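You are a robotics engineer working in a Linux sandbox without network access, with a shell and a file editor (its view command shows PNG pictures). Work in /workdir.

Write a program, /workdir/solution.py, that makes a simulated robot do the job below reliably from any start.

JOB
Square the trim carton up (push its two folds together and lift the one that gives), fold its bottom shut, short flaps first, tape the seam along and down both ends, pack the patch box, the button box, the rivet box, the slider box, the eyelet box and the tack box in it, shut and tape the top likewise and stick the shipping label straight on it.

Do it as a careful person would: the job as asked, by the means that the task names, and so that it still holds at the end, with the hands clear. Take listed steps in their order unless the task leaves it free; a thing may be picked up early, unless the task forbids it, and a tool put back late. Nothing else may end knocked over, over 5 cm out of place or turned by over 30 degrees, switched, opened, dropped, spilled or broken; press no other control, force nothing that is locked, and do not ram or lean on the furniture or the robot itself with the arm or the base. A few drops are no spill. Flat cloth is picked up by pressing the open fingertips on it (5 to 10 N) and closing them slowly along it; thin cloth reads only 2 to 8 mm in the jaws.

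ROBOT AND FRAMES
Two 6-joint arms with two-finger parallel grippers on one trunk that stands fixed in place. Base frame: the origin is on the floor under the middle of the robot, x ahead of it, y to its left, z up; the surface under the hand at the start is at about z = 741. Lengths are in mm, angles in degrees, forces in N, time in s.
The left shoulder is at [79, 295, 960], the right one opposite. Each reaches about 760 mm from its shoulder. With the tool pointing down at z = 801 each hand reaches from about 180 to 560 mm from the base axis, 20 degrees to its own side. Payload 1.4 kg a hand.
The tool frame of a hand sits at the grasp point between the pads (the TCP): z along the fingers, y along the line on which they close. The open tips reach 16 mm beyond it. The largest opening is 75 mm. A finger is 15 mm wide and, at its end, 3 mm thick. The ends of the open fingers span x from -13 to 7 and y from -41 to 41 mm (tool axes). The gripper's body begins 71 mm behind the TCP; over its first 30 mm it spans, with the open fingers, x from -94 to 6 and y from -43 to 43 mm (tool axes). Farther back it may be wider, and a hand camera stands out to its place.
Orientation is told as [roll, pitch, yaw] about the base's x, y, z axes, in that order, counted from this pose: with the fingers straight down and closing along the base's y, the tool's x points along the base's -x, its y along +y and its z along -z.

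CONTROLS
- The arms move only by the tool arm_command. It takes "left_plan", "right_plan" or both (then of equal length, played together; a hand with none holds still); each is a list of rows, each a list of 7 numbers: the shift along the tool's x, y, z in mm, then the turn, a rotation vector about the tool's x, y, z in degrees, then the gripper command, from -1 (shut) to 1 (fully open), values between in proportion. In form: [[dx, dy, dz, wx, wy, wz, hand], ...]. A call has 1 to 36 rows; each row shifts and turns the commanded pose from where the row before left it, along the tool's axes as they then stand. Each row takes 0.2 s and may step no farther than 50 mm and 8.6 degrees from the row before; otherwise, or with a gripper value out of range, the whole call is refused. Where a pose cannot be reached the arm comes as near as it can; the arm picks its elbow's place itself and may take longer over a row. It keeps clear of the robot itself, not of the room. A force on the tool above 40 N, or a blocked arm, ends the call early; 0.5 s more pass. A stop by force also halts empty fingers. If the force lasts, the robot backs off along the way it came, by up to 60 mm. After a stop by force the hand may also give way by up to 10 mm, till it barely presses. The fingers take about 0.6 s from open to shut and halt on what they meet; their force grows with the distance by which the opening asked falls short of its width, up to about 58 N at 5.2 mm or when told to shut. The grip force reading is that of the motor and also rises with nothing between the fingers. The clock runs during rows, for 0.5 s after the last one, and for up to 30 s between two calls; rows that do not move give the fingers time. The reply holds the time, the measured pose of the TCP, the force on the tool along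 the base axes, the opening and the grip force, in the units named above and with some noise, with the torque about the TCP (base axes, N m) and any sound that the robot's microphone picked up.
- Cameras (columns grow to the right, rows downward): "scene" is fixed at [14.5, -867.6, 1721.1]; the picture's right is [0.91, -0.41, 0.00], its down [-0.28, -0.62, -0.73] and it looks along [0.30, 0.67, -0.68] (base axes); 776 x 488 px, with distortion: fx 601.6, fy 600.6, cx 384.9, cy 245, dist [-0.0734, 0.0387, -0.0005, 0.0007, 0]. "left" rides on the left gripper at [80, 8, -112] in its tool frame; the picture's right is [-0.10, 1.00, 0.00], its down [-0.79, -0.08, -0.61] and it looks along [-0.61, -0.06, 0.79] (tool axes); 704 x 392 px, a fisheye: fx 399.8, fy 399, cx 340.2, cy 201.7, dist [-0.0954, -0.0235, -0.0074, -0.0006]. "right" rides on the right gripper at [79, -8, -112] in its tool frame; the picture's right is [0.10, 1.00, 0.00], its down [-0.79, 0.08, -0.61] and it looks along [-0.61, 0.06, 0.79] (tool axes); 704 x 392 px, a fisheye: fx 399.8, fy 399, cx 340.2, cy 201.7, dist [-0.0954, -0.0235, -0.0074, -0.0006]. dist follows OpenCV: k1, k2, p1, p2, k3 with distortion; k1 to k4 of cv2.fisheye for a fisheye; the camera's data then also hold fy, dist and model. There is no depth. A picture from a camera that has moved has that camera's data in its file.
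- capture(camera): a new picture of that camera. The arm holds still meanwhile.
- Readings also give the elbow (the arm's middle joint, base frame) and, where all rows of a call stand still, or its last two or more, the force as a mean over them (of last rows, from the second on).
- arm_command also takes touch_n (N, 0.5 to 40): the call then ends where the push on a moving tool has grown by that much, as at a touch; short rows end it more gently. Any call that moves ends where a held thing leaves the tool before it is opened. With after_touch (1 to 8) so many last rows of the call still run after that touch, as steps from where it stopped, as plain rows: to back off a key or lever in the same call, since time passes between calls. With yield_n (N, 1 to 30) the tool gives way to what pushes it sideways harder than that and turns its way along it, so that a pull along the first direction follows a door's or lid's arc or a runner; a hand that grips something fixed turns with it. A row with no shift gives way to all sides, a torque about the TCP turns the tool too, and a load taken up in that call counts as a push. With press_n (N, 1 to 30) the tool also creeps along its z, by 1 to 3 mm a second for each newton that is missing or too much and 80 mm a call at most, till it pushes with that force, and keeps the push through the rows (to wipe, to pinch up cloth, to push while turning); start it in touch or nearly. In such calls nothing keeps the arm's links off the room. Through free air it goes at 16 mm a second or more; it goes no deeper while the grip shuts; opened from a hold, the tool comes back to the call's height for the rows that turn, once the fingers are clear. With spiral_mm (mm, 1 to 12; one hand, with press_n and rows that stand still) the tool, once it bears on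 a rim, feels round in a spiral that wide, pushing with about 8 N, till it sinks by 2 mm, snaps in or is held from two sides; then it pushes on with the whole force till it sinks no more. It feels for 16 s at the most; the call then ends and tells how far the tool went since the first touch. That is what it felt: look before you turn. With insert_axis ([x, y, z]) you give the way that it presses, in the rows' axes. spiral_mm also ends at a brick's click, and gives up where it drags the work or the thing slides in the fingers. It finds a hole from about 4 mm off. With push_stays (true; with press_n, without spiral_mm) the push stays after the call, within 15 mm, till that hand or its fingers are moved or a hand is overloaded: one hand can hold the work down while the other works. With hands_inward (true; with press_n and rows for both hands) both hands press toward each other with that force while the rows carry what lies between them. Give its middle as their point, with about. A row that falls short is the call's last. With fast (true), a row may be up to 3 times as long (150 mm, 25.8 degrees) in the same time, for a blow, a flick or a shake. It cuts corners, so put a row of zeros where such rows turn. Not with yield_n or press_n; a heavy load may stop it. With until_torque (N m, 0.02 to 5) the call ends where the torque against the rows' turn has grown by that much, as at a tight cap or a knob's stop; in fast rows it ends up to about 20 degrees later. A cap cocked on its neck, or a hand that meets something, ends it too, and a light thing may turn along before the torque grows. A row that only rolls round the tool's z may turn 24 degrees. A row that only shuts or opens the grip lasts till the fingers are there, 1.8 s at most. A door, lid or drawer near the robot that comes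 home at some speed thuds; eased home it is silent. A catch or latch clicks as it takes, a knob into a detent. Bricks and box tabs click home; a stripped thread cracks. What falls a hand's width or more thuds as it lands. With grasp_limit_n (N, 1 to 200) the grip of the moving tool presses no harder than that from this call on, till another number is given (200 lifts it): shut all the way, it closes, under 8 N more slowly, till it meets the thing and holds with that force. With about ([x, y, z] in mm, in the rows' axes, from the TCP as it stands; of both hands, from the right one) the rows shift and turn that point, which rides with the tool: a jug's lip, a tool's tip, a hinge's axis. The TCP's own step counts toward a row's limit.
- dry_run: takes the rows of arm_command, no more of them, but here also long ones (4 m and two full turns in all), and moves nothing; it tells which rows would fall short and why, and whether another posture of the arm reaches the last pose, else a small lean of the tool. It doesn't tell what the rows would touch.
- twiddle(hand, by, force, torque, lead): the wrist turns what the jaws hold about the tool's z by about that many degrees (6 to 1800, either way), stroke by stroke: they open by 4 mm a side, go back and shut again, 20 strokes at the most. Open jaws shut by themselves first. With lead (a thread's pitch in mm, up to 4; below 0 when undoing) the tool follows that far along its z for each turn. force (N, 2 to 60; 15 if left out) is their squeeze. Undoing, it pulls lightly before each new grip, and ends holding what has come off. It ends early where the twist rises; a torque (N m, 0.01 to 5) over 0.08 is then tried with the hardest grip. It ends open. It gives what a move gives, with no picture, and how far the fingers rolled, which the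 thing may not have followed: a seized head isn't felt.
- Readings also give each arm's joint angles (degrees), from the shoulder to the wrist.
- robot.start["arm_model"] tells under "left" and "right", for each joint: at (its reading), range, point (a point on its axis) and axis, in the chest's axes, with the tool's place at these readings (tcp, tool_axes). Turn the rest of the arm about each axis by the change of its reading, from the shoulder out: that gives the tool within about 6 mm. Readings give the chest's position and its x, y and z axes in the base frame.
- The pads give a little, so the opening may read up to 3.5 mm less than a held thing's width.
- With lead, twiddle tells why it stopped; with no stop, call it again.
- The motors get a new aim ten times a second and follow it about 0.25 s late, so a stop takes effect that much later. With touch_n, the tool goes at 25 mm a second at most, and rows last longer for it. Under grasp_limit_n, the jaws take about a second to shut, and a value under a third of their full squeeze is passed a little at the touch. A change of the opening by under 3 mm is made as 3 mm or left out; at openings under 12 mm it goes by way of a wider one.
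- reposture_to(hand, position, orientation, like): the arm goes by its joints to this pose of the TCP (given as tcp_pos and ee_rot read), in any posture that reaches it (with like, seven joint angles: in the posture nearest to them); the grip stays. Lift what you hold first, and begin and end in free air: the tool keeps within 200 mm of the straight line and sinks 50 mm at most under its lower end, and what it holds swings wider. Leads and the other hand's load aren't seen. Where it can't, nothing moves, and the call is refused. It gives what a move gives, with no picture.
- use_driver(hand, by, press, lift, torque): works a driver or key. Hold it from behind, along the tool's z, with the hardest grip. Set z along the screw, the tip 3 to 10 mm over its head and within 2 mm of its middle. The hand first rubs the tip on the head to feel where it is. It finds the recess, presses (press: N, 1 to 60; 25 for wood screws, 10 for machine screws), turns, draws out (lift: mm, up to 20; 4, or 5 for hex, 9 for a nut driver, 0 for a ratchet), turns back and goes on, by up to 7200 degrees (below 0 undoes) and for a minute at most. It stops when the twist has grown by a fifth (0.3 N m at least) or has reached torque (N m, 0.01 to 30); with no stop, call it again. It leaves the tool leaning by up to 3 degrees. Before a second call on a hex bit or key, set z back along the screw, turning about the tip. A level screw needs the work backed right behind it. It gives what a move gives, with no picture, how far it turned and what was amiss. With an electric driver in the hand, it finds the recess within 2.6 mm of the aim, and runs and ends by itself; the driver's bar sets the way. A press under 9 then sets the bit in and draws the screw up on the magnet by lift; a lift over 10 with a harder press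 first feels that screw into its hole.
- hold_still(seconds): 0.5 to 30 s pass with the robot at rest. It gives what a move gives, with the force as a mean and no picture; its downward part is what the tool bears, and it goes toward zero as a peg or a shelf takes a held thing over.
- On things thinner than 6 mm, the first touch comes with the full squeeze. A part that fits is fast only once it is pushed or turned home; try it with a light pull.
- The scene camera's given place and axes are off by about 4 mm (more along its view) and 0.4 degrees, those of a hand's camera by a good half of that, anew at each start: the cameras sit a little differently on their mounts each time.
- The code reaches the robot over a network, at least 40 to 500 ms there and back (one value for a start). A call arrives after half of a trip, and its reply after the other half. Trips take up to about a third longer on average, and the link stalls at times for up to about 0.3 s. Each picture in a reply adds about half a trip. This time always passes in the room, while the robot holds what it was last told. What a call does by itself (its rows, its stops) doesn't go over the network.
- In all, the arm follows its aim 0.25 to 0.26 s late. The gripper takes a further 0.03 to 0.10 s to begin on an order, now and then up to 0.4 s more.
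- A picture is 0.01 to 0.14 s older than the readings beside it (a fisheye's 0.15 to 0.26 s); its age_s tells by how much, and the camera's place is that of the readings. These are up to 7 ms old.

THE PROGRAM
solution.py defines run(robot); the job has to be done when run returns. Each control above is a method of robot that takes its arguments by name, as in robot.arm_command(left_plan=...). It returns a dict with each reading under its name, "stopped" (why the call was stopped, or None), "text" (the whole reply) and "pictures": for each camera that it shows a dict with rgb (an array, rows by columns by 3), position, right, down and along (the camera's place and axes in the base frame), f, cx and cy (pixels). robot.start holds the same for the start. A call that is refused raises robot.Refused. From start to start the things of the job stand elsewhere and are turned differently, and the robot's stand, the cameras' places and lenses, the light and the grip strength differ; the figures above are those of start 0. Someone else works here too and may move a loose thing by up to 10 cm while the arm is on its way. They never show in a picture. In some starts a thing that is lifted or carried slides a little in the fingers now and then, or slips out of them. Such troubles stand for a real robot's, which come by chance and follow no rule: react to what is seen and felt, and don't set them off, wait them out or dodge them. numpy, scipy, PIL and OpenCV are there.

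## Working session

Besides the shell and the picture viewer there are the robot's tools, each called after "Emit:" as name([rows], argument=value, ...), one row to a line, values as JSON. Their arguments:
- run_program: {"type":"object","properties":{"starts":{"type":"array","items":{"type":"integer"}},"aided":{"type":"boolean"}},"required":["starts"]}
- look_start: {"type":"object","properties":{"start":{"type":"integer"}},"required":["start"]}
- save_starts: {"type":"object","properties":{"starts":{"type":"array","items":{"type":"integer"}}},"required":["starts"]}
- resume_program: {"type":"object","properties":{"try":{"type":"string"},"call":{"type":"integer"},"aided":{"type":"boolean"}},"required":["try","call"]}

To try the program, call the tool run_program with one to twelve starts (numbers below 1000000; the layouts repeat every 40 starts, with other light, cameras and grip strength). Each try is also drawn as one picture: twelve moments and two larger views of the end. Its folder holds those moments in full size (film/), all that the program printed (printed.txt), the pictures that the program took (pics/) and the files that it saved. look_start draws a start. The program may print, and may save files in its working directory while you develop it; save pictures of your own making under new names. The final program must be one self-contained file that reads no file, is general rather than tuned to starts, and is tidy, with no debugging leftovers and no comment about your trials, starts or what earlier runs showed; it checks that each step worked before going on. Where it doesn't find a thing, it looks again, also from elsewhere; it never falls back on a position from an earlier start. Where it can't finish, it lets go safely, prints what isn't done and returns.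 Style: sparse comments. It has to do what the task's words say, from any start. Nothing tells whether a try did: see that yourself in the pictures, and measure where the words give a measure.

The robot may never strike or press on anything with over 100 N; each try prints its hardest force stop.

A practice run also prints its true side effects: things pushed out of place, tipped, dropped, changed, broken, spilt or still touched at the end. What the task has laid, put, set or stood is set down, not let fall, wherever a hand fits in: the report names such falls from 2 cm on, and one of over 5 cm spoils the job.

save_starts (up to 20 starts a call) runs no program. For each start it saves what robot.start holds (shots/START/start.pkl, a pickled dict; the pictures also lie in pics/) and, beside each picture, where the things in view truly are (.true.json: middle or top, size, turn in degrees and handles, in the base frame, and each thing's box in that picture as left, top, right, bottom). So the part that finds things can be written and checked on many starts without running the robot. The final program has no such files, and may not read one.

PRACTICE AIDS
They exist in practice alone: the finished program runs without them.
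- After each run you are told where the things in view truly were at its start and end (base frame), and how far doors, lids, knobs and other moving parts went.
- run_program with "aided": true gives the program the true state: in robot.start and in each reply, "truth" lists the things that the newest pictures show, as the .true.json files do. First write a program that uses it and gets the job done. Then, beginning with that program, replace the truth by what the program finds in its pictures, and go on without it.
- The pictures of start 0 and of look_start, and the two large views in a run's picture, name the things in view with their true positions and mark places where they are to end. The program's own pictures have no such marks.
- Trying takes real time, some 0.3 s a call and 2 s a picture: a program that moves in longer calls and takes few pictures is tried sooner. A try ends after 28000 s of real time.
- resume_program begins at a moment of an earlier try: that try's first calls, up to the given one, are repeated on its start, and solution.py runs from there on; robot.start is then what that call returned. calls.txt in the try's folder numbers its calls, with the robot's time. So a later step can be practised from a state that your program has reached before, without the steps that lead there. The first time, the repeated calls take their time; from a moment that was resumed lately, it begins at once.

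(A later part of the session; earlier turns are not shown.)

Emit:
run_program(starts=[210,211,212,213,214,215,216,217,218,219], aided=true)

```text
start 210: the program ran to its end; ended at 1639 s after 711 calls; force stops 0; side effects: none; picture: runs/122_start210/film.png
truly, at the start (base frame, mm): trim carton middle [455.0, -32.0, 743.0], turned -99.0 degrees; patch box middle [311.0, 314.0, 758.0], turned -26.0 degrees; trim carton inside top [411.0, -25.0, 829.0], turned -99.0 degrees; button box middle [631.0, 198.0, 757.0], turned -42.0 degrees; rivet box middle [488.0, 338.0, 755.0], turned -135.0 degrees; slider box middle [515.0, 255.0, 755.0], turned 17.0 degrees; eyelet box middle [321.0, 188.0, 754.0], turned 6.0 degrees; tack box middle [406.0, 292.0, 754.0], turned -110.0 degrees; shipping label middle [529.0, -416.0, 815.0], turned -82.0 degrees; trim carton front bottom flap middle [362.0, -17.0, 743.0], turned to 0.0 degrees (shut 90.0, open 0.0); trim carton left bottom flap middle [372.0, 17.0, 750.0], turned to 0.0 degrees (shut 90.0, open 0.0); trim carton back bottom flap middle [336.0, -185.0, 753.0], turned to 0.0 degrees (shut 90.0, open 0.0); trim carton right bottom flap middle [335.0, -221.0, 746.0], turned to -0.0 degrees (shut 90.0, open 0.0); trim carton left wall middle [460.0, 3.0, 750.0], turned to 2.0 degrees (shut 90.0, open 0.0); trim carton back wall middle [429.0, -200.0, 753.0], turned to 178.0 degrees (shut 90.0, open 0.0); trim carton right wall middle [423.0, -235.0, 746.0], turned to 2.0 degrees (shut 90.0, open 0.0)
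truly, at the end (base frame, mm): trim carton middle [501.0, -17.0, 793.0], turned -105.0 degrees; shipping label middle [373.0, 11.0, 846.0], turned -16.0 degrees; trim carton right top flap middle [395.0, -73.0, 835.0], turned to 96.2 degrees (shut 90.0, open 0.0); trim carton back top flap middle [374.0, 11.0, 844.0], turned to 90.3 degrees (shut 90.0, open 0.0); trim carton left top flap middle [439.0, 79.0, 835.0], turned to 96.6 degrees (shut 90.0, open 0.0); trim carton right wall middle [385.0, -115.0, 793.0], turned to 87.7 degrees (shut 90.0, open 0.0); trim carton back wall middle [332.0, 22.0, 793.0], turned to 92.3 degrees (shut 90.0, open 0.0); trim carton front top flap middle [460.0, -5.0, 844.0], turned to 90.3 degrees (shut 90.0, open 0.0); trim carton left wall middle [448.0, 120.0, 793.0], turned to 87.7 degrees (shut 90.0, open 0.0); trim carton front bottom flap middle [460.0, -5.0, 743.0], turned to 90.0 degrees (shut 90.0, open 0.0)
truly, parts that move: trim carton front bottom flap turns from 90 (shut) to 0 (open) degrees: 0 at the start, -0.7 to 90.4 on the way, 90 at the end; trim carton left bottom flap turns from 90 (shut) to 0 (open) degrees: 0 at the start, 0 to 163.8 on the way, 93.2 at the end; trim carton back bottom flap turns from 90 (shut) to 0 (open) degrees: 0 at the start, 0 to 90.5 on the way, 90 at the end; trim carton right bottom flap turns from 90 (shut) to 0 (open) degrees: -0 at the start, -0 to 160.2 on the way, 93.6 at the end; trim carton left wall turns from 90 (shut) to 0 (open) degrees: 2 at the start, 2 to 135 on the way, 87.7 at the end; trim carton back wall turns from 90 (shut) to 0 (open) degrees: 178 at the start, 45 to 178 on the way, 92.3 at the end; trim carton right wall turns from 90 (shut) to 0 (open)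 degrees: 2 at the start, 2 to 135 on the way, 87.7 at the end; trim carton left top flap turns from 90 (shut) to 0 (open) degrees: 0 at the start, 0 to 163.3 on the way, 96.6 at the end

start 211: the program ran to its end; ended at 1445 s after 725 calls; force stops 0; side effects: none; picture: runs/122_start211/film.png
truly, at the start (base frame, mm): trim carton middle [402.0, -32.0, 743.0], turned -105.0 degrees; patch box middle [488.0, 307.0, 758.0], turned -25.0 degrees; trim carton inside top [359.0, -20.0, 829.0], turned -105.0 degrees; button box middle [503.0, 174.0, 757.0], turned 166.0 degrees; rivet box middle [293.0, 221.0, 755.0], turned 5.0 degrees; slider box middle [390.0, 196.0, 755.0], turned 25.0 degrees; eyelet box middle [403.0, 330.0, 754.0], turned 102.0 degrees; tack box middle [289.0, 366.0, 754.0], turned 159.0 degrees; shipping label middle [449.0, -405.0, 815.0], turned -88.0 degrees; trim carton back bottom flap middle [268.0, -172.0, 753.0], turned to 0.0 degrees (shut 90.0, open 0.0); trim carton front bottom flap middle [312.0, -7.0, 743.0], turned to 0.0 degrees (shut 90.0, open 0.0); trim carton back wall middle [358.0, -196.0, 753.0], turned to 178.0 degrees (shut 90.0, open 0.0); trim carton left bottom flap middle [324.0, 25.0, 750.0], turned to 0.0 degrees (shut 90.0, open 0.0); trim carton left wall middle [411.0, 2.0, 750.0], turned to 2.0 degrees (shut 90.0, open 0.0); trim carton right bottom flap middle [262.0, -206.0, 746.0], turned to -0.0 degrees (shut 90.0, open 0.0); trim carton right wall middle [349.0, -230.0, 746.0], turned to 2.0 degrees (shut 90.0, open 0.0)
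truly, at the end (base frame, mm): trim carton middle [504.0, -19.0, 793.0], turned -105.0 degrees; shipping label middle [372.0, 10.0, 846.0], turned -14.0 degrees; trim carton right top flap middle [397.0, -75.0, 835.0], turned to 96.4 degrees (shut 90.0, open 0.0); trim carton back top flap middle [376.0, 9.0, 844.0], turned to 90.3 degrees (shut 90.0, open 0.0); trim carton right wall middle [387.0, -117.0, 793.0], turned to 87.7 degrees (shut 90.0, open 0.0); trim carton left top flap middle [442.0, 77.0, 836.0], turned to 95.8 degrees (shut 90.0, open 0.0); trim carton back wall middle [335.0, 21.0, 793.0], turned to 92.3 degrees (shut 90.0, open 0.0); trim carton front top flap middle [462.0, -7.0, 844.0], turned to 90.2 degrees (shut 90.0, open 0.0); trim carton left wall middle [451.0, 118.0, 793.0], turned to 87.7 degrees (shut 90.0, open 0.0)
truly, parts that move: trim carton back bottom flap turns from 90 (shut) to 0 (open) degrees: 0 at the start, -2.3 to 90.4 on the way, 90 at the end; trim carton front bottom flap turns from 90 (shut) to 0 (open) degrees: 0 at the start, -0.8 to 90.5 on the way, 90 at the end; trim carton back wall turns from 90 (shut) to 0 (open) degrees: 178 at the start, 45 to 178 on the way, 92.3 at the end; trim carton left bottom flap turns from 90 (shut) to 0 (open) degrees: 0 at the start, 0 to 167.2 on the way, 94.2 at the end; trim carton left wall turns from 90 (shut) to 0 (open) degrees: 2 at the start, 2 to 135 on the way, 87.7 at the end; trim carton right bottom flap turns from 90 (shut) to 0 (open) degrees: -0 at the start, -0 to 159.7 on the way, 93.3 at the end; trim carton right wall turns from 90 (shut) to 0 (open) degrees: 2 at the start, 2 to 135 on the way, 87.7 at the end; trim carton front top flap turns from 90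 (shut) to 0 (open) degrees: 0 at the start, 0 to 90.4 on the way, 90.2 at the end

start 212: the program ran to its end; ended at 866 s after 438 calls; force stops 0; side effects: none; picture: runs/122_start212/film.png
truly, at the start (base frame, mm): trim carton middle [459.0, -84.0, 743.0], turned -83.0 degrees; patch box middle [545.0, 222.0, 758.0], turned -107.0 degrees; trim carton inside top [415.0, -89.0, 829.0], turned -83.0 degrees; button box middle [434.0, 199.0, 757.0], turned 160.0 degrees; rivet box middle [348.0, 204.0, 755.0], turned 75.0 degrees; slider box middle [401.0, 287.0, 755.0], turned -178.0 degrees; eyelet box middle [615.0, -11.0, 755.0], turned 99.0 degrees; tack box middle [625.0, 65.0, 755.0], turned -139.0 degrees; shipping label middle [498.0, -456.0, 815.0], turned -94.0 degrees; trim carton left bottom flap middle [365.0, -60.0, 750.0], turned to 0.0 degrees (shut 90.0, open 0.0); trim carton front bottom flap middle [366.0, -95.0, 743.0], turned to 0.0 degrees (shut 90.0, open 0.0); trim carton left wall middle [455.0, -49.0, 750.0], turned to 2.0 degrees (shut 90.0, open 0.0); trim carton back bottom flap middle [387.0, -264.0, 753.0], turned to 0.0 degrees (shut 90.0, open 0.0); trim carton right bottom flap middle [395.0, -298.0, 746.0], turned to -0.0 degrees (shut 90.0, open 0.0); trim carton back wall middle [480.0, -252.0, 753.0], turned to 178.0 degrees (shut 90.0, open 0.0); trim carton left top flap middle [544.0, -38.0, 750.0], turned to 0.0 degrees (shut 90.0, open 0.0)
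truly, at the end (base frame, mm): trim carton middle [287.0, -8.0, 877.0], turned -87.0 degrees; patch box middle [349.0, 321.0, 758.0], turned -98.0 degrees; trim carton inside top [374.0, -4.0, 922.0], turned -87.0 degrees; button box middle [513.0, 385.0, 757.0], turned 90.0 degrees; rivet box middle [410.0, 404.0, 755.0], turned 90.0 degrees; slider box middle [310.0, 422.0, 755.0], turned -165.0 degrees; eyelet box middle [553.0, 306.0, 754.0], turned 102.0 degrees; tack box middle [451.0, 301.0, 754.0], turned -47.0 degrees; shipping label middle [498.0, -456.0, 815.0], turned -94.0 degrees; trim carton right bottom flap middle [380.0, -133.0, 967.0], turned to -0.0 degrees (shut 90.0, open 0.0); trim carton front bottom flap middle [288.0, -8.0, 971.0], turned to 0.2 degrees (shut 90.0, open 0.0); trim carton right wall middle [380.0, -133.0, 877.0], turned to 85.1 degrees (shut 90.0, open 0.0); trim carton back bottom flap middle [461.0, -14.0, 971.0], turned to 0.0 degrees (shut 90.0, open 0.0); trim carton back wall middle [461.0, -14.0, 877.0], turned to 94.9 degrees (shut 90.0, open 0.0); trim carton left bottom flap middle [369.0, 111.0, 967.0], turned to 0.0 degrees (shut 90.0, open 0.0); trim carton right top flap middle [380.0, -133.0, 788.0], turned to -0.0 degrees (shut 90.0, open 0.0)
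truly, parts that move: trim carton left bottom flap turns from 90 (shut) to 0 (open) degrees: 0 at the start, 0 to 0 on the way, 0 at the end; trim carton front bottom flap turns from 90 (shut) to 0 (open) degrees: 0 at the start, 0 to 0.2 on the way, 0.2 at the end; trim carton left wall turns from 90 (shut) to 0 (open) degrees: 2 at the start, 2 to 135 on the way, 85.1 at the end; trim carton back bottom flap turns from 90 (shut) to 0 (open) degrees: 0 at the start, 0 to 0 on the way, 0 at the end; trim carton right bottom flap turns from 90 (shut) to 0 (open) degrees: -0 at the start, -0 to -0 on the way, -0 at the end; trim carton back wall turns from 90 (shut) to 0 (open) degrees: 178 at the start, 45 to 178 on the way, 94.9 at the end; trim carton left top flap turns from 90 (shut) to 0 (open) degrees: 0 at the start, 0 to 0.7 on the way, 0.7 at the end; trim carton front top flap turns from 90 (shut) to 0 (open) degrees: 0 at the start, 0 to 0 on the way, 0 at the end

start 213: the program ran to its end; ended at 1401 s after 711 calls; force stops 0; side effects: none; picture: runs/122_start213/film.png
truly, at the start (base frame, mm): trim carton middle [416.0, 47.0, 743.0], turned -83.0 degrees; patch box middle [462.0, 240.0, 759.0], turned 47.0 degrees; trim carton inside top [372.0, 41.0, 829.0], turned -83.0 degrees; button box middle [692.0, 176.0, 757.0], turned -91.0 degrees; rivet box middle [700.0, 280.0, 755.0], turned -112.0 degrees; slider box middle [357.0, 374.0, 755.0], turned -65.0 degrees; eyelet box middle [572.0, 490.0, 754.0], turned -60.0 degrees; tack box middle [600.0, 352.0, 754.0], turned 18.0 degrees; shipping label middle [558.0, -303.0, 815.0], turned -96.0 degrees; trim carton front bottom flap middle [323.0, 35.0, 743.0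], turned to 0.0 degrees (shut 90.0, open 0.0); trim carton left bottom flap middle [323.0, 70.0, 750.0], turned to 0.0 degrees (shut 90.0, open 0.0); trim carton back bottom flap middle [346.0, -133.0, 753.0], turned to 0.0 degrees (shut 90.0, open 0.0); trim carton left wall middle [412.0, 82.0, 750.0], turned to 2.0 degrees (shut 90.0, open 0.0); trim carton right bottom flap middle [354.0, -168.0, 746.0], turned to -0.0 degrees (shut 90.0, open 0.0); trim carton back wall middle [439.0, -121.0, 753.0], turned to 178.0 degrees (shut 90.0, open 0.0); trim carton left top flap middle [501.0, 94.0, 750.0], turned to 0.0 degrees (shut 90.0, open 0.0)
truly, at the end (base frame, mm): trim carton middle [505.0, -17.0, 793.0], turned -105.0 degrees; shipping label middle [374.0, 13.0, 846.0], turned -14.0 degrees; trim carton right top flap middle [399.0, -75.0, 835.0], turned to 96.3 degrees (shut 90.0, open 0.0); trim carton back top flap middle [378.0, 9.0, 844.0], turned to 90.3 degrees (shut 90.0, open 0.0); trim carton left top flap middle [442.0, 77.0, 838.0], turned to 93.4 degrees (shut 90.0, open 0.0); trim carton right wall middle [390.0, -117.0, 793.0], turned to 87.7 degrees (shut 90.0, open 0.0); trim carton back wall middle [336.0, 20.0, 793.0], turned to 92.3 degrees (shut 90.0, open 0.0); trim carton front top flap middle [464.0, -6.0, 844.0], turned to 90.2 degrees (shut 90.0, open 0.0); trim carton left wall middle [451.0, 119.0, 793.0], turned to 87.7 degrees (shut 90.0, open 0.0)
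truly, parts that move: trim carton front bottom flap turns from 90 (shut) to 0 (open) degrees: 0 at the start, -0.9 to 90.5 on the way, 90 at the end; trim carton left bottom flap turns from 90 (shut) to 0 (open) degrees: 0 at the start, 0 to 169.4 on the way, 95 at the end; trim carton back bottom flap turns from 90 (shut) to 0 (open) degrees: 0 at the start, -4 to 90.4 on the way, 90 at the end; trim carton left wall turns from 90 (shut) to 0 (open) degrees: 2 at the start, 2 to 135 on the way, 87.7 at the end; trim carton right bottom flap turns from 90 (shut) to 0 (open) degrees: -0 at the start, -0 to 160.1 on the way, 93.6 at the end; trim carton back wall turns from 90 (shut) to 0 (open) degrees: 178 at the start, 45 to 178 on the way, 92.3 at the end; trim carton left top flap turns from 90 (shut) to 0 (open) degrees: 0 at the start, 0 to 160.1 on the way, 93.4 at the end; trim carton right wall turns from 90 (shut) to 0 (open) degrees: 2 at the start, 2 to 135 on the way, 87.7 at the end

start 214: the program ran to its end; ended at 1528 s after 756 calls; force stops 0; side effects: none; picture: runs/122_start214/film.png
truly, at the start (base frame, mm): trim carton middle [318.0, -86.0, 743.0], turned -78.0 degrees; patch box middle [576.0, 189.0, 758.0], turned 171.0 degrees; trim carton inside top [274.0, -95.0, 829.0], turned -78.0 degrees; button box middle [408.0, 261.0, 757.0], turned 136.0 degrees; rivet box middle [432.0, 160.0, 755.0], turned 122.0 degrees; slider box middle [387.0, 357.0, 755.0], turned -134.0 degrees; eyelet box middle [572.0, -55.0, 755.0], turned -44.0 degrees; tack box middle [575.0, 283.0, 754.0], turned 133.0 degrees; shipping label middle [450.0, -465.0, 815.0], turned -90.0 degrees; trim carton left bottom flap middle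 [223.0, -70.0, 750.0], turned to 0.0 degrees (shut 90.0, open 0.0); trim carton front bottom flap middle [226.0, -105.0, 743.0], turned to 0.0 degrees (shut 90.0, open 0.0); trim carton left wall middle [311.0, -52.0, 750.0], turned to 2.0 degrees (shut 90.0, open 0.0); trim carton left top flap middle [399.0, -33.0, 750.0], turned to 0.0 degrees (shut 90.0, open 0.0); trim carton front top flap middle [410.0, -67.0, 743.0], turned to 0.0 degrees (shut 90.0, open 0.0); trim carton back bottom flap middle [261.0, -271.0, 753.0], turned to 0.0 degrees (shut 90.0, open 0.0); trim carton back wall middle [353.0, -252.0, 753.0], turned to 178.0 degrees (shut 90.0, open 0.0)
truly, at the end (base frame, mm): trim carton middle [504.0, -16.0, 793.0], turned -104.0 degrees; shipping label middle [378.0, 16.0, 846.0], turned -16.0 degrees; trim carton back top flap middle [376.0, 9.0, 844.0], turned to 90.3 degrees (shut 90.0, open 0.0); trim carton left top flap middle [439.0, 77.0, 838.0], turned to 92.2 degrees (shut 90.0, open 0.0); trim carton right top flap middle [398.0, -75.0, 836.0], turned to 96.2 degrees (shut 90.0, open 0.0); trim carton back wall middle [334.0, 19.0, 793.0], turned to 92.3 degrees (shut 90.0, open 0.0); trim carton right wall middle [389.0, -117.0, 793.0], turned to 87.7 degrees (shut 90.0, open 0.0); trim carton front top flap middle [462.0, -6.0, 844.0], turned to 90.1 degrees (shut 90.0, open 0.0); trim carton left wall middle [448.0, 120.0, 793.0], turned to 87.7 degrees (shut 90.0, open 0.0); trim carton front bottom flap middle [462.0, -6.0, 743.0], turned to 90.0 degrees (shut 90.0, open 0.0)
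truly, parts that move: trim carton left bottom flap turns from 90 (shut) to 0 (open) degrees: 0 at the start, 0 to 163.4 on the way, 89.9 at the end; trim carton front bottom flap turns from 90 (shut) to 0 (open) degrees: 0 at the start, -1.5 to 90.4 on the way, 90 at the end; trim carton left wall turns from 90 (shut) to 0 (open) degrees: 2 at the start, 2 to 135 on the way, 87.7 at the end; trim carton left top flap turns from 90 (shut) to 0 (open) degrees: 0 at the start, 0 to 159.3 on the way, 92.2 at the end; trim carton front top flap turns from 90 (shut) to 0 (open) degrees: 0 at the start, 0 to 90.3 on the way, 90.1 at the end; trim carton back bottom flap turns from 90 (shut) to 0 (open) degrees: 0 at the start, -2 to 90.5 on the way, 90 at the end; trim carton back wall turns from 90 (shut) to 0 (open) degrees: 178 at the start, 45 to 178 on the way, 92.3 at the end; trim carton back top flap turns from 90 (shut) to 0 (open) degrees: 0 at the start, -1.3 to 90.5 on the way, 90.3 at the end

start 215: the program ran to its end; ended at 1485 s after 754 calls; force stops 0; side effects: none; picture: runs/122_start215/film.png
truly, at the start (base frame, mm): trim carton middle [383.0, -143.0, 743.0], turned -97.0 degrees; patch box middle [408.0, 67.0, 758.0], turned 130.0 degrees; trim carton inside top [338.0, -138.0, 829.0], turned -97.0 degrees; button box middle [364.0, 294.0, 757.0], turned -103.0 degrees; rivet box middle [553.0, 278.0, 755.0], turned 169.0 degrees; slider box middle [357.0, 181.0, 755.0], turned -97.0 degrees; eyelet box middle [567.0, 108.0, 754.0], turned 56.0 degrees; tack box middle [284.0, 94.0, 754.0], turned 168.0 degrees; shipping label middle [540.0, -513.0, 815.0], turned -80.0 degrees; trim carton left bottom flap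 middle [297.0, -98.0, 750.0], turned to 0.0 degrees (shut 90.0, open 0.0); trim carton front bottom flap middle [289.0, -132.0, 743.0], turned to 0.0 degrees (shut 90.0, open 0.0); trim carton left wall middle [387.0, -108.0, 750.0], turned to 2.0 degrees (shut 90.0, open 0.0); trim carton left top flap middle [476.0, -118.0, 750.0], turned to 0.0 degrees (shut 90.0, open 0.0); trim carton front top flap middle [476.0, -154.0, 743.0], turned to 0.0 degrees (shut 90.0, open 0.0); trim carton back bottom flap middle [270.0, -301.0, 753.0], turned to 0.0 degrees (shut 90.0, open 0.0); trim carton back wall middle [363.0, -312.0, 753.0], turned to 178.0 degrees (shut 90.0, open 0.0)
truly, at the end (base frame, mm): trim carton middle [509.0, -14.0, 793.0], turned -104.0 degrees; shipping label middle [377.0, 13.0, 846.0], turned -14.0 degrees; trim carton right top flap middle [403.0, -72.0, 835.0], turned to 96.9 degrees (shut 90.0, open 0.0); trim carton back top flap middle [381.0, 12.0, 844.0], turned to 90.3 degrees (shut 90.0, open 0.0); trim carton left top flap middle [445.0, 81.0, 836.0], turned to 95.2 degrees (shut 90.0, open 0.0); trim carton right wall middle [394.0, -114.0, 793.0], turned to 87.7 degrees (shut 90.0, open 0.0); trim carton back wall middle [339.0, 23.0, 793.0], turned to 92.3 degrees (shut 90.0, open 0.0); trim carton front top flap middle [467.0, -3.0, 844.0], turned to 90.3 degrees (shut 90.0, open 0.0); trim carton left wall middle [454.0, 123.0, 793.0], turned to 87.7 degrees (shut 90.0, open 0.0); trim carton left bottom flap middle [445.0, 80.0, 747.0], turned to 91.1 degrees (shut 90.0, open 0.0); trim carton front bottom flap middle [467.0, -3.0, 743.0], turned to 90.0 degrees (shut 90.0, open 0.0)
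truly, parts that move: trim carton left bottom flap turns from 90 (shut) to 0 (open) degrees: 0 at the start, 0 to 162 on the way, 91.1 at the end; trim carton front bottom flap turns from 90 (shut) to 0 (open) degrees: 0 at the start, -1.4 to 90.4 on the way, 90 at the end; trim carton left wall turns from 90 (shut) to 0 (open) degrees: 2 at the start, 2 to 135 on the way, 87.7 at the end; trim carton left top flap turns from 90 (shut) to 0 (open) degrees: 0 at the start, 0 to 163.7 on the way, 95.2 at the end; trim carton front top flap turns from 90 (shut) to 0 (open) degrees: 0 at the start, 0 to 90.4 on the way, 90.3 at the end; trim carton back bottom flap turns from 90 (shut) to 0 (open) degrees: 0 at the start, -1.1 to 90.5 on the way, 90 at the end; trim carton back wall turns from 90 (shut) to 0 (open) degrees: 178 at the start, 45 to 178 on the way, 92.3 at the end; trim carton back top flap turns from 90 (shut) to 0 (open) degrees: 0 at the start, -1.7 to 90.5 on the way, 90.3 at the end

start 216: the program ran to its end; ended at 1484 s after 706 calls; force stops 0; side effects: none; picture: runs/122_start216/film.png
truly, at the start (base frame, mm): trim carton middle [473.0, -79.0, 743.0], turned -96.0 degrees; patch box middle [466.0, 305.0, 758.0], turned 75.0 degrees; trim carton inside top [429.0, -74.0, 829.0], turned -96.0 degrees; button box middle [418.0, 174.0, 757.0], turned 18.0 degrees; rivet box middle [643.0, 286.0, 755.0], turned 24.0 degrees; slider box middle [363.0, 290.0, 755.0], turned 139.0 degrees; eyelet box middle [525.0, 117.0, 754.0], turned -33.0 degrees; tack box middle [300.0, 173.0, 754.0], turned -152.0 degrees; shipping label middle [483.0, -465.0, 815.0], turned -88.0 degrees; trim carton front bottom flap middle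 [380.0, -69.0, 743.0], turned to 0.0 degrees (shut 90.0, open 0.0); trim carton left bottom flap middle [387.0, -34.0, 750.0], turned to 0.0 degrees (shut 90.0, open 0.0); trim carton back bottom flap middle [362.0, -238.0, 753.0], turned to 0.0 degrees (shut 90.0, open 0.0); trim carton left wall middle [477.0, -44.0, 750.0], turned to 2.0 degrees (shut 90.0, open 0.0); trim carton back wall middle [455.0, -248.0, 753.0], turned to 178.0 degrees (shut 90.0, open 0.0); trim carton left top flap middle [566.0, -53.0, 750.0], turned to 0.0 degrees (shut 90.0, open 0.0); trim carton front top flap middle [566.0, -89.0, 743.0], turned to 0.0 degrees (shut 90.0, open 0.0)
truly, at the end (base frame, mm): trim carton middle [503.0, -16.0, 793.0], turned -103.0 degrees; shipping label middle [373.0, 11.0, 847.0], turned -14.0 degrees; trim carton right top flap middle [398.0, -76.0, 836.0], turned to 95.8 degrees (shut 90.0, open 0.0); trim carton back top flap middle [375.0, 8.0, 844.0], turned to 90.3 degrees (shut 90.0, open 0.0); trim carton left top flap middle [438.0, 77.0, 836.0], turned to 95.1 degrees (shut 90.0, open 0.0); trim carton right wall middle [390.0, -118.0, 793.0], turned to 87.7 degrees (shut 90.0, open 0.0); trim carton back wall middle [333.0, 18.0, 793.0], turned to 92.3 degrees (shut 90.0, open 0.0); trim carton front top flap middle [461.0, -6.0, 844.0], turned to 90.3 degrees (shut 90.0, open 0.0); trim carton left wall middle [446.0, 119.0, 793.0], turned to 87.7 degrees (shut 90.0, open 0.0); trim carton front bottom flap middle [461.0, -6.0, 743.0], turned to 90.0 degrees (shut 90.0, open 0.0)
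truly, parts that move: trim carton front bottom flap turns from 90 (shut) to 0 (open) degrees: 0 at the start, -0.7 to 90.5 on the way, 90 at the end; trim carton left bottom flap turns from 90 (shut) to 0 (open) degrees: 0 at the start, 0 to 166.1 on the way, 93.6 at the end; trim carton back bottom flap turns from 90 (shut) to 0 (open) degrees: 0 at the start, 0 to 90.5 on the way, 90 at the end; trim carton left wall turns from 90 (shut) to 0 (open) degrees: 2 at the start, 2 to 135 on the way, 87.7 at the end; trim carton back wall turns from 90 (shut) to 0 (open) degrees: 178 at the start, 45 to 178 on the way, 92.3 at the end; trim carton left top flap turns from 90 (shut) to 0 (open) degrees: 0 at the start, 0 to 162.9 on the way, 95.1 at the end; trim carton front top flap turns from 90 (shut) to 0 (open) degrees: 0 at the start, 0 to 90.4 on the way, 90.3 at the end; trim carton back top flap turns from 90 (shut) to 0 (open) degrees: 0 at the start, -0.5 to 90.4 on the way, 90.3 at the end

start 217: the program ran to its end; ended at 1395 s after 719 calls; force stops 0; side effects: none; picture: runs/122_start217/film.png
truly, at the start (base frame, mm): patch box middle [380.0, 255.0, 758.0], turned -159.0 degrees; trim carton inside top [471.0, -80.0, 829.0], turned -123.0 degrees; button box middle [561.0, 365.0, 757.0], turned -151.0 degrees; rivet box middle [478.0, 339.0, 755.0], turned -78.0 degrees; slider box middle [577.0, 179.0, 755.0], turned 23.0 degrees; eyelet box middle [429.0, 156.0, 754.0], turned 123.0 degrees; tack box middle [681.0, 181.0, 754.0], turned -18.0 degrees; shipping label middle [671.0, -459.0, 815.0], turned -118.0 degrees; trim carton back bottom flap middle [338.0, -196.0, 753.0], turned to 0.0 degrees (shut 90.0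, open 0.0); trim carton right bottom flap middle [322.0, -227.0, 746.0], turned to -0.0 degrees (shut 90.0, open 0.0); trim carton back wall middle [416.0, -247.0, 753.0], turned to 178.0 degrees (shut 90.0, open 0.0); trim carton front bottom flap middle [430.0, -53.0, 743.0], turned to 0.0 degrees (shut 90.0, open 0.0); trim carton right wall middle [397.0, -276.0, 746.0], turned to 2.0 degrees (shut 90.0, open 0.0); trim carton left bottom flap middle [452.0, -26.0, 750.0], turned to 0.0 degrees (shut 90.0, open 0.0); trim carton left wall middle [528.0, -75.0, 750.0], turned to 2.0 degrees (shut 90.0, open 0.0); trim carton back top flap middle [495.0, -298.0, 753.0], turned to 0.0 degrees (shut 90.0, open 0.0)
truly, at the end (base frame, mm): trim carton middle [506.0, -15.0, 793.0], turned -103.0 degrees; shipping label middle [379.0, 13.0, 846.0], turned -11.0 degrees; trim carton right top flap middle [402.0, -75.0, 835.0], turned to 96.2 degrees (shut 90.0, open 0.0); trim carton back top flap middle [377.0, 8.0, 844.0], turned to 90.3 degrees (shut 90.0, open 0.0); trim carton left top flap middle [440.0, 78.0, 837.0], turned to 93.9 degrees (shut 90.0, open 0.0); trim carton right wall middle [393.0, -117.0, 793.0], turned to 87.7 degrees (shut 90.0, open 0.0); trim carton back wall middle [335.0, 18.0, 793.0], turned to 92.3 degrees (shut 90.0, open 0.0); trim carton left wall middle [448.0, 120.0, 793.0], turned to 87.7 degrees (shut 90.0, open 0.0); trim carton front top flap middle [464.0, -5.0, 844.0], turned to 90.2 degrees (shut 90.0, open 0.0); trim carton front bottom flap middle [464.0, -5.0, 743.0], turned to 90.0 degrees (shut 90.0, open 0.0)
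truly, parts that move: trim carton back bottom flap turns from 90 (shut) to 0 (open) degrees: 0 at the start, 0 to 90.4 on the way, 90 at the end; trim carton right bottom flap turns from 90 (shut) to 0 (open) degrees: -0 at the start, -0 to 159.7 on the way, 91 at the end; trim carton back wall turns from 90 (shut) to 0 (open) degrees: 178 at the start, 45 to 178 on the way, 92.3 at the end; trim carton front bottom flap turns from 90 (shut) to 0 (open) degrees: 0 at the start, -0.3 to 90.5 on the way, 90 at the end; trim carton right wall turns from 90 (shut) to 0 (open) degrees: 2 at the start, 2 to 135 on the way, 87.7 at the end; trim carton left bottom flap turns from 90 (shut) to 0 (open) degrees: 0 at the start, 0 to 169.3 on the way, 94 at the end; trim carton left wall turns from 90 (shut) to 0 (open) degrees: 2 at the start, 2 to 135 on the way, 87.7 at the end; trim carton back top flap turns from 90 (shut) to 0 (open) degrees: 0 at the start, -1.6 to 90.5 on the way, 90.3 at the end

start 218: the program ran to its end; ended at 1374 s after 671 calls; force stops 0; side effects: none; picture: runs/122_start218/film.png
truly, at the start (base frame, mm): trim carton middle [313.0, 43.0, 743.0], turned -87.0 degrees; patch box middle [592.0, 93.0, 758.0], turned -125.0 degrees; trim carton inside top [268.0, 41.0, 829.0], turned -87.0 degrees; button box middle [339.0, 318.0, 757.0], turned 113.0 degrees; rivet box middle [425.0, 262.0, 755.0], turned 68.0 degrees; slider box middle [246.0, 385.0, 755.0], turned -112.0 degrees; eyelet box middle [523.0, 315.0, 754.0], turned -140.0 degrees; tack box middle [605.0, 199.0, 754.0], turned 75.0 degrees; shipping label middle [516.0, -362.0, 815.0], turned -82.0 degrees; trim carton front bottom flap middle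 [219.0, 38.0, 743.0], turned to 0.0 degrees (shut 90.0, open 0.0); trim carton left bottom flap middle [221.0, 73.0, 750.0], turned to 0.0 degrees (shut 90.0, open 0.0); trim carton left wall middle [311.0, 78.0, 750.0], turned to 2.0 degrees (shut 90.0, open 0.0); trim carton back bottom flap middle [227.0, -132.0, 753.0], turned to 0.0 degrees (shut 90.0, open 0.0); trim carton back wall middle [321.0, -127.0, 753.0], turned to 178.0 degrees (shut 90.0, open 0.0); trim carton right bottom flap middle [233.0, -166.0, 746.0], turned to -0.0 degrees (shut 90.0, open 0.0); trim carton right wall middle [323.0, -162.0, 746.0], turned to 2.0 degrees (shut 90.0, open 0.0)
truly, at the end (base frame, mm): trim carton middle [506.0, -17.0, 793.0], turned -104.0 degrees; shipping label middle [377.0, 12.0, 846.0], turned -15.0 degrees; trim carton right top flap middle [400.0, -75.0, 836.0], turned to 95.8 degrees (shut 90.0, open 0.0); trim carton back top flap middle [378.0, 9.0, 844.0], turned to 90.3 degrees (shut 90.0, open 0.0); trim carton left top flap middle [442.0, 77.0, 836.0], turned to 94.9 degrees (shut 90.0, open 0.0); trim carton right wall middle [391.0, -117.0, 793.0], turned to 87.7 degrees (shut 90.0, open 0.0); trim carton back wall middle [336.0, 20.0, 793.0], turned to 92.3 degrees (shut 90.0, open 0.0); trim carton left wall middle [451.0, 119.0, 793.0], turned to 87.7 degrees (shut 90.0, open 0.0); trim carton front top flap middle [464.0, -6.0, 844.0], turned to 90.3 degrees (shut 90.0, open 0.0)
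truly, parts that move: trim carton front bottom flap turns from 90 (shut) to 0 (open) degrees: 0 at the start, -1.4 to 90.5 on the way, 90 at the end; trim carton left bottom flap turns from 90 (shut) to 0 (open) degrees: 0 at the start, 0 to 165.3 on the way, 93.2 at the end; trim carton left wall turns from 90 (shut) to 0 (open) degrees: 2 at the start, 2 to 135 on the way, 87.7 at the end; trim carton back bottom flap turns from 90 (shut) to 0 (open) degrees: 0 at the start, -0.2 to 90.4 on the way, 90 at the end; trim carton back wall turns from 90 (shut) to 0 (open) degrees: 178 at the start, 45 to 178 on the way, 92.3 at the end; trim carton right bottom flap turns from 90 (shut) to 0 (open) degrees: -0 at the start, -0 to 160.4 on the way, 90.6 at the end; trim carton right wall turns from 90 (shut) to 0 (open) degrees: 2 at the start, 2 to 135 on the way, 87.7 at the end; trim carton back top flap turns from 90 (shut) to 0 (open) degrees: 0 at the start, -1.4 to 90.5 on the way, 90.3 at the end

start 219: the program ran to its end; ended at 1405 s after 726 calls; force stops 0; side effects: none; picture: runs/122_start219/film.png
truly, at the start (base frame, mm): trim carton middle [455.0, -101.0, 743.0], turned -101.0 degrees; patch box middle [493.0, 251.0, 758.0], turned 92.0 degrees; trim carton inside top [411.0, -92.0, 829.0], turned -101.0 degrees; button box middle [356.0, 304.0, 757.0], turned -99.0 degrees; rivet box middle [489.0, 162.0, 755.0], turned -69.0 degrees; slider box middle [597.0, 190.0, 755.0], turned -92.0 degrees; eyelet box middle [284.0, 147.0, 754.0], turned 89.0 degrees; tack box middle [393.0, 214.0, 754.0], turned 10.0 degrees; shipping label middle [580.0, -399.0, 815.0], turned -77.0 degrees; trim carton front bottom flap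 middle [363.0, -83.0, 743.0], turned to 0.0 degrees (shut 90.0, open 0.0); trim carton back bottom flap middle [332.0, -250.0, 753.0], turned to 0.0 degrees (shut 90.0, open 0.0); trim carton left bottom flap middle [373.0, -50.0, 750.0], turned to 0.0 degrees (shut 90.0, open 0.0); trim carton right bottom flap middle [329.0, -286.0, 746.0], turned to -0.0 degrees (shut 90.0, open 0.0); trim carton back wall middle [424.0, -268.0, 753.0], turned to 178.0 degrees (shut 90.0, open 0.0); trim carton left wall middle [461.0, -66.0, 750.0], turned to 2.0 degrees (shut 90.0, open 0.0); trim carton right wall middle [417.0, -302.0, 746.0], turned to 2.0 degrees (shut 90.0, open 0.0)
truly, at the end (base frame, mm): trim carton middle [507.0, -15.0, 793.0], turned -103.0 degrees; shipping label middle [380.0, 14.0, 846.0], turned -13.0 degrees; trim carton right top flap middle [402.0, -75.0, 836.0], turned to 95.6 degrees (shut 90.0, open 0.0); trim carton back top flap middle [379.0, 8.0, 844.0], turned to 90.3 degrees (shut 90.0, open 0.0); trim carton left top flap middle [441.0, 78.0, 837.0], turned to 93.6 degrees (shut 90.0, open 0.0); trim carton right wall middle [394.0, -117.0, 793.0], turned to 87.7 degrees (shut 90.0, open 0.0); trim carton back wall middle [337.0, 18.0, 793.0], turned to 92.3 degrees (shut 90.0, open 0.0); trim carton front top flap middle [465.0, -6.0, 844.0], turned to 90.2 degrees (shut 90.0, open 0.0); trim carton left wall middle [450.0, 120.0, 793.0], turned to 87.7 degrees (shut 90.0, open 0.0); trim carton front bottom flap middle [465.0, -6.0, 743.0], turned to 90.0 degrees (shut 90.0, open 0.0)
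truly, parts that move: trim carton front bottom flap turns from 90 (shut) to 0 (open) degrees: 0 at the start, -0.9 to 90.4 on the way, 90 at the end; trim carton back bottom flap turns from 90 (shut) to 0 (open) degrees: 0 at the start, 0 to 90.5 on the way, 90 at the end; trim carton left bottom flap turns from 90 (shut) to 0 (open) degrees: 0 at the start, 0 to 164.9 on the way, 89.7 at the end; trim carton right bottom flap turns from 90 (shut) to 0 (open) degrees: -0 at the start, -0 to 160 on the way, 89.7 at the end; trim carton back wall turns from 90 (shut) to 0 (open) degrees: 178 at the start, 45 to 178 on the way, 92.3 at the end; trim carton left wall turns from 90 (shut) to 0 (open) degrees: 2 at the start, 2 to 135 on the way, 87.7 at the end; trim carton right wall turns from 90 (shut) to 0 (open) degrees: 2 at the start, 2 to 135 on the way, 87.7 at the end; trim carton left top flap turns from 90 (shut) to 0 (open) degrees: 0 at the start, 0 to 161.3 on the way, 93.6 at the end
```

```bash
cd /workdir && N=10 ./sm.sh 122 | grep -v "held thing left the tool" | cut -c1-220; python3 tmp/tl.py 122; python3 tmp/te.py 122
```

```text
-- 122_start210: == 20 press the label down: call 705, t=1622 (real 58)
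#55 TROUBLE a held thing slipped out of the fingers make_room>clear_work_area>shift_one>travel>play:395
-- 122_start211: == 20 press the label down: call 719, t=1432 (real 57)
#400 TROUBLE a held thing slipped out of the fingers pack>pick>go>play:395
#428 TROUBLE the slider box is not where it was pack>pick>grasp>see_box_again>see_box:2032
-- 122_start212: == 3 stand it bottom up: call 266, t=528 (real 44)
#110 TROUBLE the eyelet box lies otherwise than planned for make_room>clear_work_area>shift_one>pick>grasp:2068
#122 TROUBLE the eyelet box lies otherwise than planned for make_room>clear_work_area>shift_one>pick>grasp:2068
#159 TROUBLE the eyelet box lies otherwise than planned for make_room>clear_work_area>free>free>shift_one>pick>grasp:2068
#180 TROUBLE the eyelet box is not where it was make_room>clear_work_area>shift_one>leave_box>see_box:2032
#276 TROUBLE a held thing slipped out of the fingers ready_gun>move_gun>put_gun>travel>play:395
#294 TROUBLE the hand does not get at the tape gun ready_gun>move_gun>take_gun:1850
#312 TROUBLE the hand does not get at the tape gun ready_gun>move_gun>take_gun:1850
#330 TROUBLE the hand does not get at the tape gun ready_gun>move_gun>take_gun:1850
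#348 TROUBLE the hand does not get at the tape gun ready_gun>move_gun>take_gun:1850
-- 122_start213: == 20 press the label down: call 705, t=1388 (real 55)
#356 nudge left 57,0,-82 depth 16 from [699.7 279.2] by -11,-28,0 room 19
-- 122_start214: == 20 press the label down: call 750, t=1514 (real 51)
#37 TROUBLE the button box is not where it was make_room>clear_work_area>shift_one>pick>grasp>see_box_again>see_box:2032
#402 TROUBLE a held thing slipped out of the fingers pack>pick>go>play:395
  KEY #650 heard rip, snap, rip
-- 122_start215: == 20 press the label down: call 748, t=1474 (real 55)
#84 TROUBLE a held thing slipped out of the fingers make_room>clear_work_area>shift_one>travel>play:395
#115 TROUBLE a held thing slipped out of the fingers make_room>clear_work_area>shift_one>travel>play:395
-- 122_start216: == 20 press the label down: call 700, t=1470 (real 56)
-- 122_start217: == 20 press the label down: call 713, t=1383 (real 58)
#89 TROUBLE the tack box is not where it was make_room>clear_work_area>shift_one>leave_box>see_box:2032
-- 122_start218: == 20 press the label down: call 665, t=1362 (real 60)
-- 122_start219: == 20 press the label down: call 720, t=1392 (real 61)
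#468 TROUBLE a held thing slipped out of the fingers pack>put_in>travel>play:395
near bottom 59(-49) 60(-47) 60(-47) 61(-50) 61(-49) 61(-49) 61(-45) 62(-49) 62(-47)
near top 99(-52) 99(-51) 99(-51) 99(-51) 99(-50) 99(-50) 99(-48) 99(-48) 99(-44)
far bottom 62(-51) 62(-50) 66(-51)
far top 99(-51) 99(-50) 99(-50) 99(-50) 99(-50) 99(-49) 99(-49) 99(-49) 99(-49)
```

```bash
cd /workdir && grep -E "^ *(KEY )?#(26[6-9]|2[7-9][0-9]|3[01][0-9]) " runs/122_start212/log.txt | cut -c1-200 | head -60; cat runs/122_start212/printed.txt | tail -5; ls runs/122_start212/ | tr '\n' ' ' | cut -c1-1500; ls runs/122_start212/pics | tail -40 | tr '\n' ' '
```

```text
#266 watch C 376,-10,878 yaw 3 up 0,0,100 sh 84 fl 0,0,0,0|0,0,0,0 e 2,1,0 -0.2 sh -1 fl 0,0,0,0 sup 23,0,93
#266 gun room 44
#268 gun 475,-655,769 1 e 8,0,0 -2.1 tilt 0 sup 33,92,57
#271 gun 481,-656,769 2 e 14,-1,0 -1.1 tilt 0 sup 27,34,49
#276 TROUBLE a held thing slipped out of the fingers ready_gun:1903>move_gun:1898>put_gun:1873>travel:513>play:395
#279 watch C 376,-10,878 yaw 3 up 0,0,100 sh 85 fl 0,0,0,0|0,0,0,0 e 2,0,0 -0.1 sh -0 fl 0,0,0,0 sup 24,0,92
#294 search tape gun
#294 gun room -99 sup 22,90,93
#294 TROUBLE the hand does not get at the tape gun ready_gun:1903>move_gun:1897>take_gun:1850
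#297 watch C 376,-10,878 yaw 2 up 0,0,100 sh 85 fl 0,0,0,0|0,0,0,0 e 2,1,0 -0.6 sh -0 fl 0,0,0,0 sup 24,0,92
#312 search tape gun
#312 gun room -99 sup 22,88,95
#312 TROUBLE the hand does not get at the tape gun ready_gun:1903>move_gun:1897>take_gun:1850
#315 watch C 376,-9,878 yaw 2 up 0,0,100 sh 84 fl 0,0,0,0|0,0,0,0 e 2,2,0 -0.2 sh -1 fl 0,0,0,0 sup 23,0,93
calls.txt film film.png log.txt pics printed.txt see_030_survey.pkl see_033_box.pkl see_035_box.pkl see_044_box.pkl see_046_box.pkl see_050_box.pkl see_059_box.pkl see_061_box.pkl see_065_box.pkl see_074_box.pkl see_076_box.pkl see_080_box.pkl see_089_box.pkl see_091_box.pkl see_095_box.pkl see_104_box.pkl see_106_box.pkl see_110_box.pkl see_115_carton.pkl see_118_box.pkl see_122_box.pkl see_127_carton.pkl see_130_box.pkl see_134_box.pkl see_143_box.pkl see_156_carton.pkl see_159_box.pkl see_164_carton.pkl see_167_box.pkl see_171_box.pkl see_180_box.pkl see_185_carton.pkl see_200_search.pkl see_213_carton.pkl see_235_carton.pkl see_250_carton.pkl see_258_carton.pkl see_266_carton.pkl see_268_gun.pkl see_271_gun.pkl see_279_carton.pkl see_294_search.pkl see_297_carton.pkl see_312_search.pkl see_315_carton.pkl see_330_search.pkl see_333_carton.pkl see_348_search.pkl see_351_carton.pkl see_366_search.pkl see_369_carton.pkl see_384_search.pkl see_387_carton.pkl see_402_search.pkl see_405_carton.pkl see_420_search.pkl see_423_carton.pkl see_438_search.pkl solution.py state.txt 
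446_right.json 446_right.png 448_right.json 448_right.png 450_left.json 450_left.png 451_right.json 451_right.png 454_right.json 454_right.png 456_right.json 456_right.png 458_right.json 458_right.png 460_right.json 460_right.png 462_right.json 462_right.png 464_right.json 464_right.png 466_right.json 466_right.png 469_left.json 469_left.png 470_right.json 470_right.png 473_right.json 473_right.png 475_right.json 475_right.png 477_right.json 477_right.png 479_right.json 479_right.png 481_right.json 481_right.png 483_right.json 483_right.png 485_right.json 485_right.png 
```

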